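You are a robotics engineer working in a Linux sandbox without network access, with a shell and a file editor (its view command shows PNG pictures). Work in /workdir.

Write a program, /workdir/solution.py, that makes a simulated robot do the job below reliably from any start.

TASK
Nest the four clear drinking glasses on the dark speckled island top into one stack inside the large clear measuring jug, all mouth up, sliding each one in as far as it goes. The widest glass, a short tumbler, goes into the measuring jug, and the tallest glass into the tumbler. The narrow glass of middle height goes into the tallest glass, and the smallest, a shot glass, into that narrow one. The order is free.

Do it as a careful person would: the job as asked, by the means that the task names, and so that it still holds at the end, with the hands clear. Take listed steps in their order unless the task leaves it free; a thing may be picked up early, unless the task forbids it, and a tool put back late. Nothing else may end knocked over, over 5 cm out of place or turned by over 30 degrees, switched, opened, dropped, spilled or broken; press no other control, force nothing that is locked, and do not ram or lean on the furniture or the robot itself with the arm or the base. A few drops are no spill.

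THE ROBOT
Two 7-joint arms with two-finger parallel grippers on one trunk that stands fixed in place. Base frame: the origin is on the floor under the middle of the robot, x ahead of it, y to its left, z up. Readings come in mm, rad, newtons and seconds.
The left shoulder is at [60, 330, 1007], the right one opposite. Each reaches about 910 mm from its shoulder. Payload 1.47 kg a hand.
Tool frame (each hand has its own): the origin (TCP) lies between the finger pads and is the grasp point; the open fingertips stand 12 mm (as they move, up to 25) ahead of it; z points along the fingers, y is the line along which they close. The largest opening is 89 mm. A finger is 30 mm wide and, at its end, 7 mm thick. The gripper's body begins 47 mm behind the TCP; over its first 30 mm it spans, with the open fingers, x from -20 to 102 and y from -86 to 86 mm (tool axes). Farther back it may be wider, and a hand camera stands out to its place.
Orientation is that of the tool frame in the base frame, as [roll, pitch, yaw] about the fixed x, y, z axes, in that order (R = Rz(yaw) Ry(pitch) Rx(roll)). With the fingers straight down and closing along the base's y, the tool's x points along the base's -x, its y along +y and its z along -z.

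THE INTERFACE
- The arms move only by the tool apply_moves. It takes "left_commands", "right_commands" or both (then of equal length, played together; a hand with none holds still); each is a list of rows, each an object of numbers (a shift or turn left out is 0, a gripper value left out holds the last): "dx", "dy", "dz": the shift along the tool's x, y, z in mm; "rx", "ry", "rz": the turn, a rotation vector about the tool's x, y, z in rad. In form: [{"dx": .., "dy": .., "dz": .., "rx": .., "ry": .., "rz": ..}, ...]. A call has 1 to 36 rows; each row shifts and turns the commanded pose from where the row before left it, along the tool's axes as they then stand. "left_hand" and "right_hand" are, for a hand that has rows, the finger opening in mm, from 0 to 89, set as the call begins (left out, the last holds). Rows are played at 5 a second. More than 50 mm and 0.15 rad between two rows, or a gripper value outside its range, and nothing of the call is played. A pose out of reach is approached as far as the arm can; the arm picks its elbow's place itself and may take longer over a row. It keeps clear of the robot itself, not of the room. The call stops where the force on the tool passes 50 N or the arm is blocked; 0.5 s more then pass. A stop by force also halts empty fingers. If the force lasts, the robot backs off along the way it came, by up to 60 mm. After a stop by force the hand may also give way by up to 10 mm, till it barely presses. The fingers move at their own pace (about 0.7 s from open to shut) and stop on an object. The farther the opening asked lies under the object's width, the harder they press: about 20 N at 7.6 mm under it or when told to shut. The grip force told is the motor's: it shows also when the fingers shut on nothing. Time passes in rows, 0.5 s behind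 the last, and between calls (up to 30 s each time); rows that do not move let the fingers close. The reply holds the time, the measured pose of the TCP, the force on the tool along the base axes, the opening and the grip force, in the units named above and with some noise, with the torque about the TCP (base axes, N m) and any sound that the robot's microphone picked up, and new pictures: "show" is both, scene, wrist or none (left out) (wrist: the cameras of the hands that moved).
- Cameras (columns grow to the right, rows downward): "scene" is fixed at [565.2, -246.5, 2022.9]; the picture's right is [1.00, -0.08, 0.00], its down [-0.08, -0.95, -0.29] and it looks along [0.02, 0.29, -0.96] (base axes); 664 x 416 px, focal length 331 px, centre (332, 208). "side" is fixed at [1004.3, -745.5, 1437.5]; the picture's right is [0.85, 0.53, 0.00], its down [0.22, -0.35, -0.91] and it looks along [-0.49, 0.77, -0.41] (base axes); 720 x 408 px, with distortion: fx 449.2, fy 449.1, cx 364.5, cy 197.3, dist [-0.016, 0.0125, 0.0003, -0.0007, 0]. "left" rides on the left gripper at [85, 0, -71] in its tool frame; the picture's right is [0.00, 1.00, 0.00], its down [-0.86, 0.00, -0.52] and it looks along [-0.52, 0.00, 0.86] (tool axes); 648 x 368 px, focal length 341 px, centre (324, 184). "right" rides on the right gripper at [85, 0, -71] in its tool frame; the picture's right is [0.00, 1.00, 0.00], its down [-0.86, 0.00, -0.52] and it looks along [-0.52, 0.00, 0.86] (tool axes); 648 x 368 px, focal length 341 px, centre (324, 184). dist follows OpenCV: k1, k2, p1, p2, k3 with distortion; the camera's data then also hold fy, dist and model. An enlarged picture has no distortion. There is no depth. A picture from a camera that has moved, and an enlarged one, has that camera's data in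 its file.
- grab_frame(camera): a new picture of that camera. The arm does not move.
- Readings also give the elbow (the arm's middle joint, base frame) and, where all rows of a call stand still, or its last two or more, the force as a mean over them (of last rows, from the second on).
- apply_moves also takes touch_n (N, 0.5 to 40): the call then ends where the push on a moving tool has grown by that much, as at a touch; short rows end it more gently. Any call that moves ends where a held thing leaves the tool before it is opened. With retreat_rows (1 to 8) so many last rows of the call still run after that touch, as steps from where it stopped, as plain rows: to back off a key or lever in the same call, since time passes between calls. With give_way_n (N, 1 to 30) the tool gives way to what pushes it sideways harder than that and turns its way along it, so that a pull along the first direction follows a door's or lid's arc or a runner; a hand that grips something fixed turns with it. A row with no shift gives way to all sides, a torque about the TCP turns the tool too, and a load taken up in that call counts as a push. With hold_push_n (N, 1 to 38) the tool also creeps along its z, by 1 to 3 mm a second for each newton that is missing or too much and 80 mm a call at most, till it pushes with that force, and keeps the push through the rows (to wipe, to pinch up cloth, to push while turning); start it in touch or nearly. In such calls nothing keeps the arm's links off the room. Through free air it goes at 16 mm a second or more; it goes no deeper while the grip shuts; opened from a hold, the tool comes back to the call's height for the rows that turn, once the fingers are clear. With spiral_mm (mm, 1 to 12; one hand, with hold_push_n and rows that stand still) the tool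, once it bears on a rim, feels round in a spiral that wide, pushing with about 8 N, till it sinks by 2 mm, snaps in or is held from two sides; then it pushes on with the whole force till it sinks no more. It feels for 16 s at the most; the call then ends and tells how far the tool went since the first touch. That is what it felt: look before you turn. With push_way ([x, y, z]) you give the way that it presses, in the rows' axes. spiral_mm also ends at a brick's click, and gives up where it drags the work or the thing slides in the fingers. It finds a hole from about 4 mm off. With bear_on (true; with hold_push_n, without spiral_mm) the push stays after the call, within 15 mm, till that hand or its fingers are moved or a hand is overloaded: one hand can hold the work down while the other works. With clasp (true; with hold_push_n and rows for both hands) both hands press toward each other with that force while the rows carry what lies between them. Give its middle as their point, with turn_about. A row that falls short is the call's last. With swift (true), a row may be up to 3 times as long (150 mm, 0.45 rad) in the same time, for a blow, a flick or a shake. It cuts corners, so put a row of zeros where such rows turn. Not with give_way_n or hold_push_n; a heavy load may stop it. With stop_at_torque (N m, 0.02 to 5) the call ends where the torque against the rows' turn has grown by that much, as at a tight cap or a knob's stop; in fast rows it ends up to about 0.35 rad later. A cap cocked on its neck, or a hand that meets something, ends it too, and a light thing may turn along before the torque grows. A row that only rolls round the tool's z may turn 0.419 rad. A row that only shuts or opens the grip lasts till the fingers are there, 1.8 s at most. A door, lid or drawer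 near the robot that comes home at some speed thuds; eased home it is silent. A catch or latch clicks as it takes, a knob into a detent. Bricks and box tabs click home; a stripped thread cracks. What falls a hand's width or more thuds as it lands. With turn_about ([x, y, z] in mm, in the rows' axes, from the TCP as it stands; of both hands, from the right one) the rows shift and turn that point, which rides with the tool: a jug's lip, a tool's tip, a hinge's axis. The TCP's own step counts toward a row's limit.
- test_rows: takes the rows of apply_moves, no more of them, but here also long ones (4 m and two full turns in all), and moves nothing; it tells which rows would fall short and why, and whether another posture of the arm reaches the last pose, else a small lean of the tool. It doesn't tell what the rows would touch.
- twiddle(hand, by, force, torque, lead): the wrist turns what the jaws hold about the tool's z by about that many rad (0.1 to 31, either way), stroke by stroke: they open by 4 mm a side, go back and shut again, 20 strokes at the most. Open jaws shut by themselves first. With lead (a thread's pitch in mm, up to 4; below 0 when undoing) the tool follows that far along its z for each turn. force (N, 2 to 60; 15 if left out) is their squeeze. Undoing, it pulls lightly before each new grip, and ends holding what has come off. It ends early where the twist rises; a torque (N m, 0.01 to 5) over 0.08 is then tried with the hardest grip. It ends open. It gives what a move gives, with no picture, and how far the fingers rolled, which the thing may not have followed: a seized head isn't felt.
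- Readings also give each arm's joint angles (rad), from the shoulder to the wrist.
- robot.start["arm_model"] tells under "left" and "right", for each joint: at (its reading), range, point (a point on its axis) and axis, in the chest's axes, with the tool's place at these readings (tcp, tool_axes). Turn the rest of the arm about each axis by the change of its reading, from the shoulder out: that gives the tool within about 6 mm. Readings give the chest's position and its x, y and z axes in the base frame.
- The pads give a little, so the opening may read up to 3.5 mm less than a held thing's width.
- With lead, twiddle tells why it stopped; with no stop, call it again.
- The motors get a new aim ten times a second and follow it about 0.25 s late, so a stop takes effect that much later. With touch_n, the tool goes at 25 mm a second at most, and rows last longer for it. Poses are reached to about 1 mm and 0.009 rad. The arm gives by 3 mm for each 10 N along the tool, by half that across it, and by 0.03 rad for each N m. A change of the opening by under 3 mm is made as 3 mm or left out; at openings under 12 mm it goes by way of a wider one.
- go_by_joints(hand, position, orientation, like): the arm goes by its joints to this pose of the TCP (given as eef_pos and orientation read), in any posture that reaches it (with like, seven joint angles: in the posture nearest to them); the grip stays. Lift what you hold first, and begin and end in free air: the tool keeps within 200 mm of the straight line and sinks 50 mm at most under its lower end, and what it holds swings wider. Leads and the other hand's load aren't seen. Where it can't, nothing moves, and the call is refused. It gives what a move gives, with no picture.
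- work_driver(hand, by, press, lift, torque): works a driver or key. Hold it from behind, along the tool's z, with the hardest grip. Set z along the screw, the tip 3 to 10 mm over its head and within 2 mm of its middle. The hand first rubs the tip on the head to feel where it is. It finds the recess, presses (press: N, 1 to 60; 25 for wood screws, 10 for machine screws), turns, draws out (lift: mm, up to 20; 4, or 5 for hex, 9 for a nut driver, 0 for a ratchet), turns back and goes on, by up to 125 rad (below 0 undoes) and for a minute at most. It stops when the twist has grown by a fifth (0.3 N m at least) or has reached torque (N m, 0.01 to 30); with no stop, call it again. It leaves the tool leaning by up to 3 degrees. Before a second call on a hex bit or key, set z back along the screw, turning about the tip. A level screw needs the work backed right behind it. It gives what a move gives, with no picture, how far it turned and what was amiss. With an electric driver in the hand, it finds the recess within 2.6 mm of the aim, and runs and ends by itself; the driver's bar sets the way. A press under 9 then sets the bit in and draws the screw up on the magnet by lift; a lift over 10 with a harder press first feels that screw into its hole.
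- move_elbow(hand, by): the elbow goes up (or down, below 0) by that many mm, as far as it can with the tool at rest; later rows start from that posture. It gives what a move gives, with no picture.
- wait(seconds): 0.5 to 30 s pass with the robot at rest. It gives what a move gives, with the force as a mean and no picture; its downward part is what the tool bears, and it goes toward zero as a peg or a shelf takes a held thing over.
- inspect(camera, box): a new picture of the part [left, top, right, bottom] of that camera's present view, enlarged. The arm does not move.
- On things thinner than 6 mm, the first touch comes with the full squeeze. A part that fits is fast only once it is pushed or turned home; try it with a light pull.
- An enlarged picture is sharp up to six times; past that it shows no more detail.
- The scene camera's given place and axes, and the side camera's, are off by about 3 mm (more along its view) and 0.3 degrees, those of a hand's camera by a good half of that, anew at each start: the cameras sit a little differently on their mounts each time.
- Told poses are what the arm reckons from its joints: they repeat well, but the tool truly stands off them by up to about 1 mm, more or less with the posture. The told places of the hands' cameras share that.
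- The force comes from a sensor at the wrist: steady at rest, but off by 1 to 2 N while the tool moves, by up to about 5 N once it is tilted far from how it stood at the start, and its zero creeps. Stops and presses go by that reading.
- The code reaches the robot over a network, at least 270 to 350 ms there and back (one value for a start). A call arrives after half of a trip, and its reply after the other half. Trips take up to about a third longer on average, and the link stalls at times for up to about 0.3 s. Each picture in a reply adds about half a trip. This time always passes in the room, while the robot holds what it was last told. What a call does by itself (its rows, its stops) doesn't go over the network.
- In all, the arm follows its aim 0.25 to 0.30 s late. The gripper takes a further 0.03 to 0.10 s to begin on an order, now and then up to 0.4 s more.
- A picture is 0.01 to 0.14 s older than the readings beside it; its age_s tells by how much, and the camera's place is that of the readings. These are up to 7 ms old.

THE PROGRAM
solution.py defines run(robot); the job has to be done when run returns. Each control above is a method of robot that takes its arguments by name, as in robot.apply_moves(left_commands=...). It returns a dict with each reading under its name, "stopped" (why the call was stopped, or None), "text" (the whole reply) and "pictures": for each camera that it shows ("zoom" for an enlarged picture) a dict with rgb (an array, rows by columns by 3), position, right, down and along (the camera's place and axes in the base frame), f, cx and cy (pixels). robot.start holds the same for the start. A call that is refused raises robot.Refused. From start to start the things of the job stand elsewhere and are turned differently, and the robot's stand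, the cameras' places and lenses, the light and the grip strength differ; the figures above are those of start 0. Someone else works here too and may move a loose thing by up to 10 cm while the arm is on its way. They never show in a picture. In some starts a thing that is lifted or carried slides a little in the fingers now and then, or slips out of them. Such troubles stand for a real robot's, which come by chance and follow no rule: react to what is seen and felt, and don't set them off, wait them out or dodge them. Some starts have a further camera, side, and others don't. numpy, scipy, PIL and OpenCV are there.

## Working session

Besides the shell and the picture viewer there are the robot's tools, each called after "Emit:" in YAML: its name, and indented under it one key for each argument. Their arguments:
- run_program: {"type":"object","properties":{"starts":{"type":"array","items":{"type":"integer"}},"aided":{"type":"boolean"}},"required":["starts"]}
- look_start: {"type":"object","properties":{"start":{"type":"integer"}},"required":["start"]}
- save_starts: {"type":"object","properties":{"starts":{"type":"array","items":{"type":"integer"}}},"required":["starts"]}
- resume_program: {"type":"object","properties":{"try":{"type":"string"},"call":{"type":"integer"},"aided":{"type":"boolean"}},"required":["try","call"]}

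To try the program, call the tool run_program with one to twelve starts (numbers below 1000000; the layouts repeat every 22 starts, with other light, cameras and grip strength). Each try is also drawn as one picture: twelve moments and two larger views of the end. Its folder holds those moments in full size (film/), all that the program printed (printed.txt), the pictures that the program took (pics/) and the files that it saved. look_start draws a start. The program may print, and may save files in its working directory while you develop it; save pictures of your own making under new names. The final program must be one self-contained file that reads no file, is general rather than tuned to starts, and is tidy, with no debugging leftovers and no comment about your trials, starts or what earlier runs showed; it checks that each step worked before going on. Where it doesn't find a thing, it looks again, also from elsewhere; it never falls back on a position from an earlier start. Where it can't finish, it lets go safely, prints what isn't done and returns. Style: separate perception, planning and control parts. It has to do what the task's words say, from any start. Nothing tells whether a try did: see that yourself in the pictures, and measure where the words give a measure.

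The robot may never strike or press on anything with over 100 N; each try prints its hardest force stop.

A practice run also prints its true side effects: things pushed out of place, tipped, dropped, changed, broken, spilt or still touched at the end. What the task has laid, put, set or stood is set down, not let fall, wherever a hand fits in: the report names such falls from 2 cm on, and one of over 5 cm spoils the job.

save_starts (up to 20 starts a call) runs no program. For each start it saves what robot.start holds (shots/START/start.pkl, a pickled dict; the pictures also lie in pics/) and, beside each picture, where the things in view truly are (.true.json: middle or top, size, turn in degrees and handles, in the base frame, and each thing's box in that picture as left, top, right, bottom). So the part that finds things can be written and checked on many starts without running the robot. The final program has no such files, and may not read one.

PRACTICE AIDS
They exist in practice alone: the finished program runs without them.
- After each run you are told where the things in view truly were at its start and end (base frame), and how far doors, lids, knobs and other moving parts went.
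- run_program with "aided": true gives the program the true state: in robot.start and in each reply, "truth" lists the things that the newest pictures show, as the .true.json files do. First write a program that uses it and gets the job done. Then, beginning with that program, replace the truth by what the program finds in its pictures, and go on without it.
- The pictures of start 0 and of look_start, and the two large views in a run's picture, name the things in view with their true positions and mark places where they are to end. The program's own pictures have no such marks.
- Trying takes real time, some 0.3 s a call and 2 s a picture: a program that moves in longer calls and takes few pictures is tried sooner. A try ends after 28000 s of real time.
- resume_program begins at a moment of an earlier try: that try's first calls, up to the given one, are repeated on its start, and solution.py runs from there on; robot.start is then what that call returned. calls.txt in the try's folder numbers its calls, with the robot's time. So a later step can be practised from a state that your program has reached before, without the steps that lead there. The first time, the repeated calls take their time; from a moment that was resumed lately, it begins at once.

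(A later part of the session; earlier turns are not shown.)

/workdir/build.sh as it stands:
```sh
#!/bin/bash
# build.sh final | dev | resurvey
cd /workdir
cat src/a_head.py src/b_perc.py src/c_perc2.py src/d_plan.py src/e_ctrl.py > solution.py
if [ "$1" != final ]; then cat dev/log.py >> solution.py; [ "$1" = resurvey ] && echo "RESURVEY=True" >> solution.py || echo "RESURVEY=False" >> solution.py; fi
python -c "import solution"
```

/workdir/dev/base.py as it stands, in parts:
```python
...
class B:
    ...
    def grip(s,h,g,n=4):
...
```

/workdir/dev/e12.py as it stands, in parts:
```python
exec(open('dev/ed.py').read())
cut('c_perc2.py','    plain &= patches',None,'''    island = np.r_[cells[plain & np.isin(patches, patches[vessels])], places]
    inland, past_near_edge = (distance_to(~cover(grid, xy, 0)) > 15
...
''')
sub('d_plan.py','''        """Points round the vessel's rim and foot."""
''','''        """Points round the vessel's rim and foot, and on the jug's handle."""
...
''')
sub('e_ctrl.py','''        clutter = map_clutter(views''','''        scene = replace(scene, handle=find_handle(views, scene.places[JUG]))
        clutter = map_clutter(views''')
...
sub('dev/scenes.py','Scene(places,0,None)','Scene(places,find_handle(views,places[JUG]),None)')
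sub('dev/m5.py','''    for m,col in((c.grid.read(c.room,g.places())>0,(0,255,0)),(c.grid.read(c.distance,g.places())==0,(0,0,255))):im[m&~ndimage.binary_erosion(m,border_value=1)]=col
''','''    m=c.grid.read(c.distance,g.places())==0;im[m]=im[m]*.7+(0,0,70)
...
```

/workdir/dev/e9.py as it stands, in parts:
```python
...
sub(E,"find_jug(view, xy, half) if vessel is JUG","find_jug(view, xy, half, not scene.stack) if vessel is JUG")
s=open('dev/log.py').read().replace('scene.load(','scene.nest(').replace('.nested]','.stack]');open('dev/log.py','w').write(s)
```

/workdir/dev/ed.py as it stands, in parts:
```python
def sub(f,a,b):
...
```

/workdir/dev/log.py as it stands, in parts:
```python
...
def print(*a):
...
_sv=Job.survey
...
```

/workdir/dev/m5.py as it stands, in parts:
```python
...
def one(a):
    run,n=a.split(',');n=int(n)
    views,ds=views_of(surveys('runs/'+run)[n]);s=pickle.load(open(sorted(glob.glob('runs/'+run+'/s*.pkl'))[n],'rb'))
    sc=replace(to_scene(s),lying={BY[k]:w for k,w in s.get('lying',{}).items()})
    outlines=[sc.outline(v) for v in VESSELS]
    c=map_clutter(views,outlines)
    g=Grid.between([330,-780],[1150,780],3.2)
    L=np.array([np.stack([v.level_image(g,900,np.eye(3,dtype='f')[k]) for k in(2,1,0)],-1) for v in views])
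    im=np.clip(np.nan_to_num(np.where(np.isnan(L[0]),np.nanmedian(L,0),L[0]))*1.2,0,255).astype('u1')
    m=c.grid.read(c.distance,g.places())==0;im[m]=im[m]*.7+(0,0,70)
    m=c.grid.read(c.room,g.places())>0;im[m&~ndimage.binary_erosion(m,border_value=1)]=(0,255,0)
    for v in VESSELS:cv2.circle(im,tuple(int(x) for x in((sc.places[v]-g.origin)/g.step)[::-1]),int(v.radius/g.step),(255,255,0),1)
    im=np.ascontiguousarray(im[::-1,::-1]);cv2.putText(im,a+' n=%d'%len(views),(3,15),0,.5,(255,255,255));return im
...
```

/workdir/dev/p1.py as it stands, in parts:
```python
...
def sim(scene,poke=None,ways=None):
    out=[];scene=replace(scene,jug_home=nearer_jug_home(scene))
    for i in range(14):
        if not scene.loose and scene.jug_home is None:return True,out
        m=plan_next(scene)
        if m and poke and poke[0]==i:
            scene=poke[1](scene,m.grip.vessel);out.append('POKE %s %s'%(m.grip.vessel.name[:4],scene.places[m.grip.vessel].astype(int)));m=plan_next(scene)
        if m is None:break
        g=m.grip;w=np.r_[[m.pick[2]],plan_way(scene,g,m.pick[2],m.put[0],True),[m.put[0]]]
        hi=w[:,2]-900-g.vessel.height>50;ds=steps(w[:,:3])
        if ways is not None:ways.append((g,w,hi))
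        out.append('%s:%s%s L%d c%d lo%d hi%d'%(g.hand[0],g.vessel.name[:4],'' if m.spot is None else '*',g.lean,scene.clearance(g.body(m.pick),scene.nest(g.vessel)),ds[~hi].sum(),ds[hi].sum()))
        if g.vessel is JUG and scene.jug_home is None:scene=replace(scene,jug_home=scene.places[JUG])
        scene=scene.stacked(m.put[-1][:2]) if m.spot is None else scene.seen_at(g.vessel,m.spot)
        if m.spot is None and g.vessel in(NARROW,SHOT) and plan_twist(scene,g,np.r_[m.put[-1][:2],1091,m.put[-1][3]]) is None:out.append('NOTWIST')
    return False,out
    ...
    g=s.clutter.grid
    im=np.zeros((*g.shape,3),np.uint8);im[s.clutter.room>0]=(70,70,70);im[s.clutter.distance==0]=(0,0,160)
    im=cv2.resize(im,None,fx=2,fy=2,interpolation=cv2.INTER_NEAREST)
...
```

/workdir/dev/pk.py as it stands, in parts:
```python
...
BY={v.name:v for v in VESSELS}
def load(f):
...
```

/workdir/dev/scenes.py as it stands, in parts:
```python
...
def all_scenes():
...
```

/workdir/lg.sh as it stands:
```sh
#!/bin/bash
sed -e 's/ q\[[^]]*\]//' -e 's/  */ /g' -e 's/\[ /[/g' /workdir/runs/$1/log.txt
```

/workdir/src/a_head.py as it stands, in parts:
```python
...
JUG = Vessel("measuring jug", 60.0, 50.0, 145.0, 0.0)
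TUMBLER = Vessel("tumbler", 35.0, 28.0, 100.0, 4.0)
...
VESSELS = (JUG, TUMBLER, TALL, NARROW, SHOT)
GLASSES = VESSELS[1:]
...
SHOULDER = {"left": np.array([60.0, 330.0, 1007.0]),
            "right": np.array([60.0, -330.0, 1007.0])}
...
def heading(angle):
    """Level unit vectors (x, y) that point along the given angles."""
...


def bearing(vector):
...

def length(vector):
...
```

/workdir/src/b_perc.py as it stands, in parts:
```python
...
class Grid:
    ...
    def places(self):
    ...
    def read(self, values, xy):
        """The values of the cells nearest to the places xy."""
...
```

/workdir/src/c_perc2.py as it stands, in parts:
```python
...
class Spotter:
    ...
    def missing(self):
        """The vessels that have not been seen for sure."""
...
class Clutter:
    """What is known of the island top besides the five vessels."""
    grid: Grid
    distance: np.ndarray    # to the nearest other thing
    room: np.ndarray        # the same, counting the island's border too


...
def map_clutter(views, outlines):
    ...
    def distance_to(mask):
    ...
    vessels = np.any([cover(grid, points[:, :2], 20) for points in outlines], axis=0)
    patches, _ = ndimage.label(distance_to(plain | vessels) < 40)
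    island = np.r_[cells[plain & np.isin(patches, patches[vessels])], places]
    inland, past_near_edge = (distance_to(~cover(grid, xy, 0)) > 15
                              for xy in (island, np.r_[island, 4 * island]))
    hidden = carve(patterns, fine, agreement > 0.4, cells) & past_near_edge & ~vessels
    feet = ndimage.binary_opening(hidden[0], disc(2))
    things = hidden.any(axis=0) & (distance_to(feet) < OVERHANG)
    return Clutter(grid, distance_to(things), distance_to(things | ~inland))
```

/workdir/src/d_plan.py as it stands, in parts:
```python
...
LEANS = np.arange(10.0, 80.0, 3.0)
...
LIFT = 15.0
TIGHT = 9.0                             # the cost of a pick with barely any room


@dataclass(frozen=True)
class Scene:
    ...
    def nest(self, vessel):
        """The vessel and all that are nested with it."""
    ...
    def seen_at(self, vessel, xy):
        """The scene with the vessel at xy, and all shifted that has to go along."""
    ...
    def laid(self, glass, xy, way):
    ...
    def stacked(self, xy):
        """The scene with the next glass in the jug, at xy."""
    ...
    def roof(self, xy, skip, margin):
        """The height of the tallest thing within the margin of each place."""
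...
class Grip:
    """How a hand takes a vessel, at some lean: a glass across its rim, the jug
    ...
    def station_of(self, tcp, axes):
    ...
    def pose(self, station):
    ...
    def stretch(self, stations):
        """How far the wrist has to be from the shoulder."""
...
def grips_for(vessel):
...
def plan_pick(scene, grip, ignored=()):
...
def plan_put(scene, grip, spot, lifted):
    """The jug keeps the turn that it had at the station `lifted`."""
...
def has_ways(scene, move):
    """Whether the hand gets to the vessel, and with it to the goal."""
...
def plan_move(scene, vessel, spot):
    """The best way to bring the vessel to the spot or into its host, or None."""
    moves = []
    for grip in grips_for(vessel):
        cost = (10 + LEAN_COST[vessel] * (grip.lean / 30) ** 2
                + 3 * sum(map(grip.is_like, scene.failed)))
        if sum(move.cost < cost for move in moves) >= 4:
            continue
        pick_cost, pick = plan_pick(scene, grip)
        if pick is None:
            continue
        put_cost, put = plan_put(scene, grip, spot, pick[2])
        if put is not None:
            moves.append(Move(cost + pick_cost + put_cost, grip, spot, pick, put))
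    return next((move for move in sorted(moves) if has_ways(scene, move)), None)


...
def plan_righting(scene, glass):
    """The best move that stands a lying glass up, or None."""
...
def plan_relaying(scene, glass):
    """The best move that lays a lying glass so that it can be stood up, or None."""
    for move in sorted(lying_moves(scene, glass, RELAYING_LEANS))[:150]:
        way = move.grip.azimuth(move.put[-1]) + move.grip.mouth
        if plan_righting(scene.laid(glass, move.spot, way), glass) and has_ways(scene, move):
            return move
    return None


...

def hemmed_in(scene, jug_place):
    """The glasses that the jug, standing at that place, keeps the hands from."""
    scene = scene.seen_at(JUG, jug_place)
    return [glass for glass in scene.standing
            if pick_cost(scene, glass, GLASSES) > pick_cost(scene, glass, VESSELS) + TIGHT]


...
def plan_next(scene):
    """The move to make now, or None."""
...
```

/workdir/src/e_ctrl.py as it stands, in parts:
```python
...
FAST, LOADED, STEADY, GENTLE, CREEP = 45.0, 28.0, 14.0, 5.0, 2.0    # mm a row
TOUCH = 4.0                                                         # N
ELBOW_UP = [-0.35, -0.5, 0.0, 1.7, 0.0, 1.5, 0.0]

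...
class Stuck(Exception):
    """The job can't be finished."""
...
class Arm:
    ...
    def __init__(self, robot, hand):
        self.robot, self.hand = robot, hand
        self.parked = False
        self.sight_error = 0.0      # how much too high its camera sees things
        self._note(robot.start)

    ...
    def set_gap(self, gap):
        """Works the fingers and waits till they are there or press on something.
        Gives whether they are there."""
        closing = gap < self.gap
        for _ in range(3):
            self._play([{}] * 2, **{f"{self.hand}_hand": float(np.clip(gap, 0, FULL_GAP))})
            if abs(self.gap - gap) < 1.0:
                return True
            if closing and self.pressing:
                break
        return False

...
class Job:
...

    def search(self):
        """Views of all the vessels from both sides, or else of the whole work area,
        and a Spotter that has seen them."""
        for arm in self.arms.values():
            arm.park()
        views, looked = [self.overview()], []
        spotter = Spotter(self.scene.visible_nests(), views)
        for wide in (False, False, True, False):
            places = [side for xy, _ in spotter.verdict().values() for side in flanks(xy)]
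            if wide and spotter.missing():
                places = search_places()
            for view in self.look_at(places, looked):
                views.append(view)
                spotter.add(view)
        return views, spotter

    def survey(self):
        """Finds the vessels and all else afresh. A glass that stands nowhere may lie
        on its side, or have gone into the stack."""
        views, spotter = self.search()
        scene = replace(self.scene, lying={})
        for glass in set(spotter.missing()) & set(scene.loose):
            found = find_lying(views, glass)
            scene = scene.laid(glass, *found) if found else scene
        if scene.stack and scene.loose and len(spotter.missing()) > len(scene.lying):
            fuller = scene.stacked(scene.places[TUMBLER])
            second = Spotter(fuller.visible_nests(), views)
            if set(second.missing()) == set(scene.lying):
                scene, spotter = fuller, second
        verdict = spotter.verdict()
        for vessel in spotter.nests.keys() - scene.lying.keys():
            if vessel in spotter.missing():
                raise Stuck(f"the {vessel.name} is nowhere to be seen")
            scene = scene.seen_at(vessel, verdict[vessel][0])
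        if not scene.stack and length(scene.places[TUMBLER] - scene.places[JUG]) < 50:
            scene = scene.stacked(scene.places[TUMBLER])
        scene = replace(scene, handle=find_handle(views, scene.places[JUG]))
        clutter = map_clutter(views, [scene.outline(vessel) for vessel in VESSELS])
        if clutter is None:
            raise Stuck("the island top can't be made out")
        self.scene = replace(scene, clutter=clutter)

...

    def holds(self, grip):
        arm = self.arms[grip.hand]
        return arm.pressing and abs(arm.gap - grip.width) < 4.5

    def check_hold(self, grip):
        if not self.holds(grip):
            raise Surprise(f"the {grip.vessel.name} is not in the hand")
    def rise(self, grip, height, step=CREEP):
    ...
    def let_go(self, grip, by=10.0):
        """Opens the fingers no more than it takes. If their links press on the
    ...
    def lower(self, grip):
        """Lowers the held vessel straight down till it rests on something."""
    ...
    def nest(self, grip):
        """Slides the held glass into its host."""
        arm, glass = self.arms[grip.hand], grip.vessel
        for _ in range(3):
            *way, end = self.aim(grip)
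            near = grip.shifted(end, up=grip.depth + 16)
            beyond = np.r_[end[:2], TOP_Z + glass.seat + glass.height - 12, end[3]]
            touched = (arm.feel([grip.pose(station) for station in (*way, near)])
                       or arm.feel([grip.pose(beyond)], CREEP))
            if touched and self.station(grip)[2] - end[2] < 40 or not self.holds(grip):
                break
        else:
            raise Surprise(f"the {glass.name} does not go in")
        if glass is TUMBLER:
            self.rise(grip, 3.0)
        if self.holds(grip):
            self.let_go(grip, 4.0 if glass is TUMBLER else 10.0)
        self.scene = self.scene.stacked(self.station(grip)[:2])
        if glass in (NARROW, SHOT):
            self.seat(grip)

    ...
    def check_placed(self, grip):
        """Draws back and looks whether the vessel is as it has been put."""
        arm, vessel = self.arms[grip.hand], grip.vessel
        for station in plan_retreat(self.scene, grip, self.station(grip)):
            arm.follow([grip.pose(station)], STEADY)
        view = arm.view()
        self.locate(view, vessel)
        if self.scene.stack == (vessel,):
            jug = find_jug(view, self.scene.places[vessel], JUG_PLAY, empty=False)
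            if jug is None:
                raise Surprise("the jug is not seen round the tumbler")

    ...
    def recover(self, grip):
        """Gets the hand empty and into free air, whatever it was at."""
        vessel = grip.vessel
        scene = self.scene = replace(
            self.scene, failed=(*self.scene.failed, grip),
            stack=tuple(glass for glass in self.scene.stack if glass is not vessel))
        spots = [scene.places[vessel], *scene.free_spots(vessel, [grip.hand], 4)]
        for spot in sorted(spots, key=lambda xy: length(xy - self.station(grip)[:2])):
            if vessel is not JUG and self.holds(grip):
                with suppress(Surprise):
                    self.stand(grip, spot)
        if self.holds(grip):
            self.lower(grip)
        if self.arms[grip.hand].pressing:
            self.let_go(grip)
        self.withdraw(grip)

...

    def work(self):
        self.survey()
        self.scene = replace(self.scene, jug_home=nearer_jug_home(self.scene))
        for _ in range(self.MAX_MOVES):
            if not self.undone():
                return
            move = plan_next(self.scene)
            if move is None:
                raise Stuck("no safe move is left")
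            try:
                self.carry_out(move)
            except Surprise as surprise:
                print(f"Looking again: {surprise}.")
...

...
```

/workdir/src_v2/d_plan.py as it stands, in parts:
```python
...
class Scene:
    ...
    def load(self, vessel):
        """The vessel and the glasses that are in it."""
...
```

```bash
cd /workdir && ./lg.sh 019_start4 | grep -n -B32 -A12 "can't bring" | cut -c1-170; ./lg.sh 019_start44 | grep -n -B14 -A8 "Looking again" | head -60 | cut -c1-170
```

```text
419-361 t800.1 swing/go l [698. 77.9 1261.6] gap 0.0/17 F[-0.5 1.5 -0.5]
420-362 t801.9 look_at/view l [697.9 77. 1260.3] gap 0.0/16 F[-0.5 1.8 -0.3]
421-363 t804.2 use/park l [319.4 549. 1259.4] gap 0.0/17 F[-0.8 -0.5 -0.6]
422-364 t807.8 swing/go r [635.7 -263.7 1260.7] gap 71.0/0 F[-0.3 -1. -0.2]
423-365 t809.5 look_at/view r [635.4 -262.7 1260.4] gap 71.0/0 F[-0.3 -1. -0.3]
424-366 t811.5 swing/go r [725.2 -159.1 1259.8] gap 71.0/0 F[-0.4 -0.9 0.1]
425-367 t812.5 look_at/view r [725.3 -159.2 1259.1] gap 71.0/0 F[-0.2 -1. -0.2]
426-368 t815.0 swing/go r [614.1 -149.6 1259.4] gap 71.0/0 F[-0.1 -1.1 -0.2]
427-369 t816.8 look_at/view r [613.1 -149.8 1260.5] gap 71.0/0 F[-0.1 -1.1 -0.3]
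428- survey tumbler 2 [867.3 -45. ] True [1.17, 0.87, 0.34] err [1.3 -2. ]
429- survey narrow glass 1 [501.7 481.6] True [1.1, 0.62, 0.61] err [-0.3 0.6]
430- survey shot glass 1 [737.2 -174.3] True [1.11, 0.54, 0.46] err [1.2 -1.3]
431-MOVE left narrow glass L73 s0 sk26,0 c64 $26 cpu 104
432-370 t821.2 use/park r [319.8 -548.8 1259.8] gap 71.0/0 F[0. -1.1 -0.3]
433-371 t823.1 approach/set_gap l [320.3 548.6 1260. ] gap 77.3/0 F[-0.5 -0.3 -0.6]
434-372 t825.5 swing/go l [472.9 452.9 1149.8] gap 77.3/0 F[-2.1 -0.6 -1.5]
435-373 t827.5 travel/raise_elbow l [472.7 452.9 1150.9] gap 77.3/0 F[-1.8 -0.8 -1.4]
436-374 t828.5 travel/go l [472.3 452.6 1116.4] gap 77.3/0 F[-1.9 -0.7 -1.6]
437-375 t831.7 travel/feel l [471.8 452.4 1061. ] gap 77.3/0 F[-2. -0.9 -1.3]
438-376 t832.7 take/view l [472. 452.3 1061.4] gap 77.3/0 F[-1.8 -1.1 -1.1]
439- locate narrow glass moved 2.8 err [-2.3 -1.4]
440-377 t836.1 grasp/feel l [490. 471.1 1012.6] gap 77.3/0 F[-1.8 -1.1 -1.5]
441-378 t837.7 grasp/set_gap l [490.1 471. 1013. ] gap 51.1/28 F[-1.5 -1.1 -1.3] HELD [3.4 -0.7 -0.2] tilt 0
442-379 t838.7 lift/view l [490.1 471. 1013. ] gap 51.1/28 F[-1.5 -1.1 -1.4] HELD [3.4 -0.6 -0.2] tilt 0
443- held [-0.1 0.6 0. ] tilt 0.4
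444-380 t840.9 lift/go l [488.8 468.4 1041.7] gap 51.1/28 F[-1.7 -1.4 -3.6] HELD [3.3 -1.1 0.1] tilt 0
445-381 t841.9 lift/view l [488.7 468.4 1041.3] gap 51.1/28 F[-1.9 -1.4 -3.4] HELD [3.4 -1.2 -0.5] tilt 0
446- held [-0.1 1.3 0. ] tilt 0.1
447-382 t850.1 travel/go l [807.1 -15.7 1189.4] gap 51.1/27 F[-1. 2.1 -2. ] HELD [5.1 -0.8 0.4] tilt 4
448-383 t851.1 aim/view l [807. -15.3 1189.9] gap 51.1/28 F[-0.7 2.1 -2. ] HELD [5.4 -1.2 -0.1] tilt 4
449- held [-1.5 1.3 2. ] tilt 4.3
450- locate tall glass moved 3.5 err [-1.7 1.9]
451:Looking again: the left hand can't bring the narrow glass to its place.
452-384 t856.5 travel/go l [577.8 150.2 1041.9] gap 51.1/27 F[-0.5 2.2 -2.2] HELD [3. -0.7 3.1] tilt 0
453-385 t857.9 travel/feel l [579.8 150.6 1029.5] gap 51.1/27 F[-1. 1.9 -2.2] HELD [3.1 -0.9 2.5] tilt 0
454-386 t861.1 lower/feel l [579.2 150.4 1011.8] gap 51.1/28 F[-1. 2.1 0.1] HELD [2.4 0.1 2.2] tilt 0 STOP touch
455-387 t862.5 let_go/set_gap l [579.7 151.7 1011.6] gap 60.7/0 F[-0.8 1.9 -0.3] [narrow glass now [592 146 955 0 0]]
456-388 t864.6 recover/withdraw l [579.7 151.3 1151.9] gap 60.7/0 F[-1. 2.1 -0.5]
457-389 t865.6 recover/withdraw l [579.4 151.7 1152.3] gap 60.7/0 F[-0.8 1.9 -0.5]
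458-390 t866.8 withdraw/raise_elbow l [579.5 151.6 1152.3] gap 60.7/0 F[-1.2 2.1 -0.5]
459-391 t871.0 search/park l [320.1 548.6 1260.3] gap 60.7/0 F[-0.2 -0.2 -0.5]
460-392 t871.0 search/overview s
461-393 t871.0 search/overview s
462-394 t871.0 search/overview s
463-395 t871.0 search/overview s
151-132 t319.1 use/park r [322. -547.7 1260.1] gap 88.7/0 F[-0.2 0.4 -0.7]
152-133 t321.6 approach/set_gap l [320.3 548.5 1260. ] gap 31.3/0 F[-0.1 -1.1 -0.3]
153-134 t325.6 swing/go l [735.3 175.1 1152.9] gap 31.3/0 F[2.5 -2.6 -0.7]
154-135 t327.8 travel/go l [876.2 128.8 1103.8] gap 31.3/0 F[2.1 -2.6 -0.8]
155-136 t329.0 take/view l [876.1 128.9 1103.6] gap 31.3/0 F[2.3 -2.6 -0.6]
156- locate measuring jug moved 3.4 err [-1.1 -1.9]
157-137 t333.1 grasp/feel l [900.7 118.6 1044.9] gap 31.3/0 F[2.3 -3. 1.8]
158-138 t334.8 grasp/set_gap l [900.8 117.3 1044.4] gap 8.8/28 F[2.6 -3.2 2.2] HELD [-5.7 -2.1 0.4] tilt 2
159-139 t336.1 lift/view l [900.8 117.3 1044.4] gap 8.8/28 F[2.5 -3. 2.3] HELD [-5.7 -2.1 0.4] tilt 2
160- held [0. 0. 0.] tilt 0.0
161-140 t337.9 lift/go l [898.2 120. 1057. ] gap 8.2/28 F[2.5 -2.6 -2.2] HELD [-2.2 8.8 -3.2] tilt 4
162-141 t339.1 lift/view l [898.3 119.8 1057.2] gap 8.2/28 F[2.2 -2.5 -2.3] HELD [-2.4 9. -3.4] tilt 4
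163- held [0. 0. 0.] tilt 0.0
164-142 t340.5 travel/go l [874.2 130.3 1059.4] gap 9.2/1 F[2.6 -1.7 -0.4] [measuring jug now [879 90 980 8 0]]
165:Looking again: the measuring jug is not in the hand.
166-143 t342.4 recover/withdraw l [874.2 128.7 1153.6] gap 7.5/28 F[2.4 -2.6 -2.1] HELD [-5.5 9.1 -4.8] tilt 3
167-144 t345.6 recover/withdraw l [731.9 175.5 1155. ] gap 7.5/28 F[2.4 -2.5 -2.1] HELD [-6.4 8.1 -5.2] tilt 3
168-145 t349.3 search/park l [320.9 548.2 1260.3] gap 7.5/28 F[0.1 -1. -1.7] [measuring jug now [317 489 1195 43 0]]
169-146 t349.3 search/overview s
170-147 t349.3 search/overview s
171-148 t349.3 search/overview s
172-149 t349.3 search/overview s
173-150 t355.9 swing/go l [503.4 453. 1259.9] gap 6.8/28 F[0.9 -2. -2.1] [measuring jug now [502 408 1180 19 0]]
```

```bash
cd /workdir && grep -E "^(37[0-9]|38[0-4]) " runs/019_start4/log.txt | sed -e 's/F\[[^]]*\]//' | cut -c1-150; cat > dev/t14.py <<'EOF'
exec(open('/workdir/dev/scenes.py').read())
out=[]
for f in sorted(glob.glob('runs/01[7-9]_*/p*_aim.pkl')):
    d=pickle.load(open(f,'rb'));h,n,lean,side=d['grip'];g=Grip(h,BY[n],lean,side);s=d['state']
    tcp=np.array(s[h+'_eef_pos']);ax=Rotation.from_euler('xyz',s[h+'_orientation']).as_matrix();st=g.station_of(tcp,ax)
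    e=Rotation.from_matrix(g.pose(st)[1].T@ax).as_rotvec(degrees=True)
    out.append((float(g.stretch(st)),f,lean,e,s[h+'_joint angles']))
print(len(out))
for o in sorted(out,key=lambda o:-length(o[3]))[:12]:print('%.0f'%o[0],*o[1:])
print()
for o in sorted(out,key=lambda o:-o[0])[:10]:print('%.0f'%o[0],*o[1:])
st=pickle.load(open('shots/0/start.pkl','rb'));print([j['range'] for j in st['arm_model']['left']['joints']] if 'joints' in st['arm_model']['left'] else st['arm_model']['left'])
EOF
python dev/t14.py
```

```text
370 t821.2 use/park r [ 319.8 -548.8 1259.8] gap 71.0/0  q[-0.5 -0.6 -0.1  1.8 -0.1  1.6  0.1]
371 t823.1 approach/set_gap l [ 320.3  548.6 1260. ] gap 77.3/0  q[-0.5 -0.6 -0.1  1.8 -0.1  1.6  0.1]
372 t825.5 swing/go l [ 472.9  452.9 1149.8] gap 77.3/0  q[-1.  -1.   0.7  2.7 -0.4  0.1  1. ]
373 t827.5 travel/raise_elbow l [ 472.7  452.9 1150.9] gap 77.3/0  q[-0.3 -0.7  0.2  2.6 -1.4  0.6  1.7]
374 t828.5 travel/go l [ 472.3  452.6 1116.4] gap 77.3/0  q[-0.3 -0.7  0.2  2.7 -1.5  0.5  1.8]
375 t831.7 travel/feel l [ 471.8  452.4 1061. ] gap 77.3/0  q[-0.3 -0.6  0.2  2.7 -1.7  0.5  2.1]
376 t832.7 take/view l [ 472.   452.3 1061.4] gap 77.3/0  q[-0.3 -0.6  0.2  2.7 -1.7  0.5  2.1]
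377 t836.1 grasp/feel l [ 490.   471.1 1012.6] gap 77.3/0  q[-0.4 -0.4  0.2  2.7 -2.   0.6  2.4]
378 t837.7 grasp/set_gap l [ 490.1  471.  1013. ] gap 51.1/28  q[-0.4 -0.4  0.2  2.7 -2.   0.6  2.4] HELD [ 3.4 -0.7 -0.2] tilt 0
379 t838.7 lift/view l [ 490.1  471.  1013. ] gap 51.1/28  q[-0.4 -0.4  0.2  2.7 -2.   0.6  2.4] HELD [ 3.4 -0.6 -0.2] tilt 0
380 t840.9 lift/go l [ 488.8  468.4 1041.7] gap 51.1/28  q[-0.4 -0.5  0.2  2.7 -1.9  0.6  2.2] HELD [ 3.3 -1.1  0.1] tilt 0
381 t841.9 lift/view l [ 488.7  468.4 1041.3] gap 51.1/28  q[-0.4 -0.5  0.2  2.7 -1.9  0.6  2.2] HELD [ 3.4 -1.2 -0.5] tilt 0
382 t850.1 travel/go l [ 807.1  -15.7 1189.4] gap 51.1/27  q[ 0.1  0.7  0.5  1.1 -1.   0.1  0.7] HELD [ 5.1 -0.8  0.4] tilt 4
383 t851.1 aim/view l [ 807.   -15.3 1189.9] gap 51.1/28  q[ 0.1  0.7  0.5  1.1 -1.   0.1  0.7] HELD [ 5.4 -1.2 -0.1] tilt 4
384 t856.5 travel/go l [ 577.8  150.2 1041.9] gap 51.1/27  q[-1.8  0.3  2.1  2.3 -2.7  0.2  2.4] HELD [ 3.  -0.7  3.1] tilt 0
113
593 runs/018_start51/p118_aim.pkl 40.0 [0.4 0.3 0.4] [0.243, 0.34, 0.274, 1.246, -0.143, 0.866, 0.068]
554 runs/017_start41/p120_aim.pkl 49.0 [0.3 0.3 0.3] [0.229, 0.232, 0.328, 1.503, -0.147, 0.56, 0.084]
593 runs/017_start48/p129_aim.pkl 67.0 [ 0.1 -0.3  0.3] [0.01, 0.607, 0.478, 1.189, -0.639, 0.26, 0.405]
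502 runs/017_start49/p170_aim.pkl 58.0 [ 0.1 -0.4  0.2] [-0.232, 0.106, 0.422, 1.768, -0.106, 0.271, 0.075]
600 runs/018_start4/p039_aim.pkl 55.0 [-0.2  0.2 -0.3] [0.506, 0.565, -0.225, 1.182, 0.213, 0.447, -0.117]
591 runs/019_start45/p215_aim.pkl 40.0 [0.3 0.3 0.2] [0.183, 0.403, 0.237, 1.262, -0.148, 0.785, 0.077]
560 runs/018_start64/p120_aim.pkl 34.0 [-0.1 -0.4 -0. ] [0.003, 0.127, 0.309, 1.454, -0.063, 0.979, 0.042]
576 runs/019_start12/p255_aim.pkl 43.0 [-0.   0.4 -0. ] [0.014, 0.307, 0.435, 1.368, -0.209, 0.742, 0.119]
515 runs/017_start52/p077_aim.pkl 13.0 [-0.1  0.4 -0. ] [0.169, -0.099, 0.351, 1.721, 0.04, 1.281, -0.033]
594 runs/018_start53/p114_aim.pkl 28.0 [0.2 0.3 0.1] [0.182, 0.244, 0.086, 1.241, -0.026, 1.162, 0.021]
593 runs/019_start18/p146_aim.pkl 34.0 [0.1 0.4 0.1] [0.136, 0.367, 0.297, 1.251, -0.154, 0.941, 0.08]
565 runs/018_start16/p068_aim.pkl 37.0 [ 0.3 -0.2  0.2] [0.082, 0.18, 0.391, 1.426, -0.112, 0.908, 0.063]

610 runs/017_start17/p105_aim.pkl 37.0 [0.  0.3 0. ] [0.023, 0.492, 0.445, 1.1, -0.288, 0.944, 0.138]
607 runs/017_start44/p039_aim.pkl 61.0 [-0.   0.2 -0. ] [0.225, 0.632, 0.127, 1.129, -0.157, 0.319, 0.091]
604 runs/018_start44/p038_aim.pkl 61.0 [0.  0.3 0.1] [0.166, 0.634, 0.209, 1.152, -0.279, 0.304, 0.169]
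602 runs/017_start48/p105_aim.pkl 55.0 [-0.   0.2 -0. ] [-0.049, 0.635, 0.625, 1.14, -0.628, 0.531, 0.332]
600 runs/018_start4/p039_aim.pkl 55.0 [-0.2  0.2 -0.3] [0.506, 0.565, -0.225, 1.182, 0.213, 0.447, -0.117]
600 runs/017_start51/p217_aim.pkl 40.0 [ 0. -0.  0.] [0.122, 0.384, 0.443, 1.183, -0.236, 0.913, 0.115]
599 runs/018_start4/p068_aim.pkl 63.48270985306636 [0.  0.1 0. ] [0.024, 0.611, 0.471, 1.162, -0.555, 0.332, 0.321]
599 runs/017_start46/p037_aim.pkl 37.0 [ 0.2 -0.1  0.2] [0.154, 0.419, 0.321, 1.189, -0.187, 0.913, 0.089]
598 runs/018_start7/p202_aim.pkl 37.0 [0.3 0.  0.2] [0.201, 0.372, 0.328, 1.196, -0.171, 0.948, 0.079]
598 runs/019_start4/p202_aim.pkl 55.0 [0.  0.3 0. ] [0.276, 0.548, 0.103, 1.204, -0.115, 0.428, 0.072]
{'at': [1.24477, -0.43563, -0.48782, 1.59802, -0.2131, 1.93016, -2.41763], 'range': [[-3.05433, 3.05433], [-2.02458, 2.05949], [-3.05433, 3.05433], [-0.05236, 3.15905], [-3.05433, 3.05433], [-1.65806, 3.10669], [-3.05433, 3.05433]], 'point': [[60.0, 330.0, 0.0], [60.0, 330.0, 0.0], [20.4, 447.1, 265.6], [57.2, 415.2, 285.2], [289.3, 232.8, 475.4], [289.3, 232.8, 475.4], [346.1, 182.9, 378.1]], 'axis': [[0.0, 0.0, -1.0], [0.9473, 0.3204, 0.0], [0.1352, -0.3997, -0.9066], [0.7006, 0.6856, -0.1978], [-0.704, 0.6191, -0.3479], [0.6602, 0.7511, 0.0005], [0.0026, -0.003, 1.0]], 'slides': [False, False, False, False, False, False, False], 'tcp': [345.7, 183.4, 228.3], 'tool_axes': [[-1.0, -0.0029, 0.0026], [-0.0029, 1.0, 0.0031], [-0.0026, 0.003, -1.0]]}
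```

```bash
cd /workdir && cat > dev/t15.py <<'EOF'
exec(open('/workdir/dev/scenes.py').read())
s=all_scenes()[0];sh=SHOULDER['left'][:2];w=heading(bearing(s.places[JUG]-sh));print(length(s.places[JUG]-sh))
s=replace(s,clutter=Clutter(s.clutter.grid,s.clutter.distance*0+500,s.clutter.room))
for r in (850,860,870,877,885,892,900,910):
    t=s.seen_at(JUG,sh+r*w);o=[]
    for g in GLASSES:
        ok=[(l,plan_put(t,Grip('left',g,l),None,None)) for l in LEANS];ok=[(l,p) for l,(c,p) in ok if p is not None]
        o.append('%s %s'%(g.name[:4],[int(ok[0][0]),int(ok[-1][0])] if ok else None))
        t=t.stacked(sh+(r+11)*w)
    print(r,o)
for k,s in all_scenes().items():print(k,'%.0f'%min(length(s.places[JUG]-p[:2]) for p in SHOULDER.values()),end='; ')
EOF
python dev/t15.py; ./lg.sh 018_start44 | grep -E "MOVE|Look|locate"
```

```text
877.2605086289933
850 ['tumb [52, 79]', 'tall [58, 79]', 'narr [61, 79]', 'shot [58, 79]']
860 ['tumb [55, 79]', 'tall [61, 79]', 'narr [67, 79]', 'shot [61, 79]']
870 ['tumb [58, 79]', 'tall [67, 79]', 'narr [70, 79]', 'shot [64, 79]']
877 ['tumb [61, 79]', 'tall [70, 79]', 'narr [73, 79]', 'shot [67, 79]']
885 ['tumb [64, 79]', 'tall [73, 79]', 'narr [79, 79]', 'shot [73, 79]']
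892 ['tumb [67, 79]', 'tall [79, 79]', 'narr None', 'shot [76, 79]']
900 ['tumb [76, 79]', 'tall None', 'narr None', 'shot None']
910 ['tumb None', 'tall None', 'narr None', 'shot None']
0 877; 1 789; 2 777; 3 643; 4 854; 5 741; 6 720; 7 766; 8 849; 9 693; 10 699; 11 641; 12 759; 13 775; 14 516; 15 828; 16 721; 17 791; 18 760; 19 722; 20 683; 21 734; MOVE left tumbler L61 s0 sk0,0 c85 $22 cpu 8
 locate tumbler moved 3.0 err [-1.3 -0.7]
 locate measuring jug moved 2.4 err [-0.9 0.4]
 locate tumbler moved 0.6 err [-1.5 -0.2]
MOVE left tall glass L76 s0 sk0,0 c73 $16 cpu 9
 locate tall glass moved 6.3 err [-2.4 0.9]
 locate tumbler moved 0.1 err [-1.4 -0.1]
 locate tall glass moved 2.4 err [-3.2 -1.3]
MOVE left narrow glass L73 s0 sk0,0 c64 $21 cpu 10
 locate narrow glass moved 2.4 err [-1.6 -1.3]
 locate tall glass moved 1.0 err [-3.8 -0.5]
 locate narrow glass moved 2.1 err [-3.8 -0.6]
MOVE right shot glass[559 2] L64 s0 sk0,0 c37 $29 cpu 13
 locate shot glass moved 0.8 err [3.1 0.2]
 locate shot glass moved 1.0 err [2.7 1. ]
MOVE left shot glass L73 s0 sk0,0 c29 $16 cpu 14
 locate shot glass moved 5.5 err [-2.8 0.4]
 locate narrow glass moved 0.1 err [-3.7 -0.5]
 locate shot glass moved 1.1 err [-4.1 1.6]
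```

```bash
cd /workdir && cat > dev/e13.py <<'EOF'
exec(open('dev/ed.py').read())
sub('c_perc2.py','''    distance: np.ndarray    # to the nearest other thing
    room: np.ndarray        # the same, counting the island's border too
''','''    distance: np.ndarray    # to the nearest other thing; below zero within it
    room: np.ndarray        # to the nearest other thing or the island's border

    def trimmed(self, xy, by):
        """The same with the allowance round the things near xy cut down."""
        near = np.linalg.norm(self.grid.places() - xy, axis=-1) < 160
        return replace(self, distance=self.distance + by * near)
''')
sub('c_perc2.py','''    return Clutter(grid, distance_to(things), distance_to(things | ~inland))
''','''    return Clutter(grid, distance_to(things) - distance_to(~things),
                   distance_to(things | ~inland))
''')
sub('d_plan.py','''def hemmed_in(''','''def with_room_to_pick(scene):
    """The scene with the allowance round other things cut down where it would keep
    the hands from a glass; there they have to feel their way."""
    def roomy(trial, glass):
        return any(plan_pick(trial, grip, VESSELS)[0] < TIGHT for grip in grips_for(glass))

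    for glass in scene.standing:
        trials = (replace(scene, clutter=scene.clutter.trimmed(scene.places[glass], by))
                  for by in (0.0, 12.0, 24.0, 36.0))
        scene = next((trial for trial in trials if roomy(trial, glass)), scene)
    return scene


def hemmed_in(''')
s=open('src/d_plan.py').read().replace('3 * sum(map(grip.is_like','RETRY * sum(map(grip.is_like');open('src/d_plan.py','w').write(s)
sub('d_plan.py','''barely any room
''','''barely any room
RETRY = 8.0                             # and that of a grip that has failed before
''')
sub('d_plan.py','''        if plan_righting(scene.laid(glass, move.spot, way), glass) and has_ways(scene, move):
''','''        if all(plan_righting(scene.laid(glass, move.spot, way + error), glass)
               for error in (-7.0, 7.0)) and has_ways(scene, move):
''')
sub('e_ctrl.py','''        self.parked = False
        self.sight''','''        self.parked = False
        self.shut = False           # whether the fingers have been told to shut
        self.sight''')
sub('e_ctrl.py','''        closing = gap < self.gap
''','''        closing, self.shut = gap < self.gap, gap <= 0
''')
sub('e_ctrl.py','''    def holds(self, grip):
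        arm = self.arms[grip.hand]
''','''    def holds(self, grip):
        """Whether the fingers press on the vessel, once they have come to rest."""
        arm = self.arms[grip.hand]
        if arm.shut and not arm.pressing:
            arm.set_gap(0.0)
''')
sub('e_ctrl.py','''        if self.holds(grip):
            self.lower(grip)
        if self.arms[grip.hand].pressing:
            self.let_go(grip)
''','''        if arm.shut and arm.gap > EMPTY_GAP:
            self.lower(grip)
            self.let_go(grip)
''')
sub('e_ctrl.py','''        vessel = grip.vessel
        scene = self.scene = replace(''','''        arm, vessel = self.arms[grip.hand], grip.vessel
        scene = self.scene = replace(''')
sub('e_ctrl.py','''        if self.holds(grip):
            self.let_go(grip, 4.0 if glass is TUMBLER else 10.0)
''','''        if self.holds(grip) or arm.gap > EMPTY_GAP:
            self.let_go(grip, 4.0 if glass is TUMBLER else 10.0)
        else:
            self.rise(grip, grip.depth + 12, GENTLE)
''')
sub('e_ctrl.py','''ELBOW_UP =''','''EMPTY_GAP = 1.0
ELBOW_UP =''')
sub('e_ctrl.py','''            move = plan_next(self.scene)
            if move is None:
                raise Stuck("no safe move is left")
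''','''            move = self.next_move()
''')
sub('e_ctrl.py','''    def work(self):''','''    def next_move(self):
        """Plans the next move, if need be after a look round the whole work area."""
        for last in (False, True):
            self.scene = with_room_to_pick(self.scene)
            move = plan_next(self.scene)
            if move:
                return move
            if not last:
                self.survey(thorough=True)
        raise Stuck("no safe move is left")

    def work(self):''')
sub('e_ctrl.py','def search(self):','def search(self, thorough):')
sub('e_ctrl.py','if wide and spotter.missing():','if wide and (thorough or spotter.missing()):')
sub('e_ctrl.py','def survey(self):','def survey(self, thorough=False):')
sub('e_ctrl.py','self.search()','self.search(thorough)')
sub('dev/log.py','def survey(self):\n    PX.grip=None;_sv(self)','def survey(self,**k):\n    PX.grip=None;_sv(self,**k)')
s=open('dev/p1.py').read().replace('m=plan_next(scene)','scene=with_room_to_pick(scene);m=plan_next(scene)').replace('distance==0','distance<=0');open('dev/p1.py','w').write(s)
s=open('dev/m5.py').read().replace('g.places())==0','g.places())<=0');open('dev/m5.py','w').write(s)
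EOF
python dev/e13.py; cat >> dev/p1.py <<'EOF'
if sys.argv[1]=='poke':
  rng=np.random.default_rng(int(sys.argv[2]));S=all_scenes();n=bad=0;t0=time.time()
  def poke(sc,v):
    for _ in range(200):
        p=sc.places[v]+rng.uniform(55,100)*heading(rng.uniform(0,360));c=sc.clutter
        if sc.roof(p[None],sc.nest(v),v.radius+12).max()<=900 and (c.grid.read(c.room,p)>0 or c.grid.read(c.room,p+[20,0])>0):return sc.seen_at(v,p)
    return sc
  while time.time()-t0<500:
    k=int(rng.integers(22));i=int(rng.integers(4));t=time.time();ok,o=sim(S[k],(i,poke));n+=1;bad+=not ok
    if not ok or time.time()-t>25:print(k,ok,'|'.join(x.split(' lo')[0] for x in o),'%.0fs'%(time.time()-t),S[k].places[JUG],flush=True)
  print(n,bad)
if sys.argv[1]=='one':
  print(sim(all_scenes()[int(sys.argv[2])]))
EOF
export OMP_NUM_THREADS=1; python dev/p1.py one 7; (python dev/p1.py poke 1 > /tmp/a1 &  python dev/p1.py poke 2 > /tmp/a2; wait); cat /tmp/a1 /tmp/a2
```

```text
(True, ['l:meas* L31 c102 lo67 hi0', 'r:shot* L67 c13 lo129 hi599', 'l:meas* L31 c92 lo72 hi0', 'l:tumb L37 c55 lo427 hi221', 'l:tall L43 c121 lo103 hi200', 'l:narr L43 c24 lo365 hi227', 'l:shot L40 c60 lo149 hi203'])
19 False r:tumb L28 c87|r:tall L34 c121|l:narr L43 c64|POKE shot [866 -59] 5s [723. -45.]
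20 False r:tumb L19 c27|r:tall L25 c66|r:narr L28 c36|POKE shot [ 944 -124] 4s [ 713. -131.]
19 False r:tumb L28 c87|r:tall L34 c121|l:narr L43 c64|POKE shot [951 -65] 4s [723. -45.]
7 False l:meas* L31 c102|POKE shot [ 988 -158]|l:meas* L31 c92|l:tumb L37 c87|l:tall L43 c121|l:narr L43 c24 16s [753.   3.]
80 4
21 False r:tumb L31 c82|r:tall L34 c48|l:narr L49 c95|POKE shot [ 958 -161] 4s [745. -67.]
19 False r:tumb L28 c87|r:tall L34 c121|l:narr L43 c64|POKE shot [907 -29] 5s [723. -45.]
79 2
```

```bash
cd /workdir && for r in runs/01[4-9]_*; do awk -v r=$r '/^MOVE/{n++; m=$0} /^ *[0-9]+ t/{t=$2 $3} /locate/{for(i=1;i<=NF;i++) if($i=="moved" && $(i+1)>22) print r, "move",n, t, substr(m,1,40), "|", $0}' $r/log.txt | sed 's/  */ /g' | cut -c1-170; done; ls -d runs/01[4-9]_* | wc -l
```

```text
runs/015_start13 move 3 t163.0take/view MOVE left tumbler L37 s0 sk0,0 c78 $14 c | locate tumbler moved 95.2 err [-0.5 0.8]
runs/016_start8 move 2 t143.8take/view MOVE right shot glass L13 s0 sk0,0 c53 $ | locate shot glass moved 66.3 err [ 2.3 -3.1]
runs/017_start45 move 4 t289.9take/view MOVE left tumbler L37 s0 sk16,0 c7 $29 c | locate tumbler moved 91.9 err [ 1.5 -1.3]
runs/018_start16 move 1 t68.5 MOVE left tumbler L28 s0 sk0,0 c56 $12 c | locate tumbler moved 59.8 err [-0.8 -0.2]
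runs/018_start64 move 1 t62.2 MOVE right tumbler L19 s0 sk8,0 c27 $12 | locate tumbler moved 92.3 err [-1.1 0.8]
runs/019_start14 move 7 t1001.6take/view MOVE right tumbler L10 s0 sk8,0 c28 $11 | locate tumbler moved 74.3 err [ 1. -0.4]
runs/019_start45 move 3 t481.2take/view MOVE left tumbler L40 s0 sk0,0 c87 $15 c | locate tumbler moved 86.6 err [ 1.9 -0.3]
64
```

```bash
cd /workdir && ./build.sh dev
```

```text
(no output)
```

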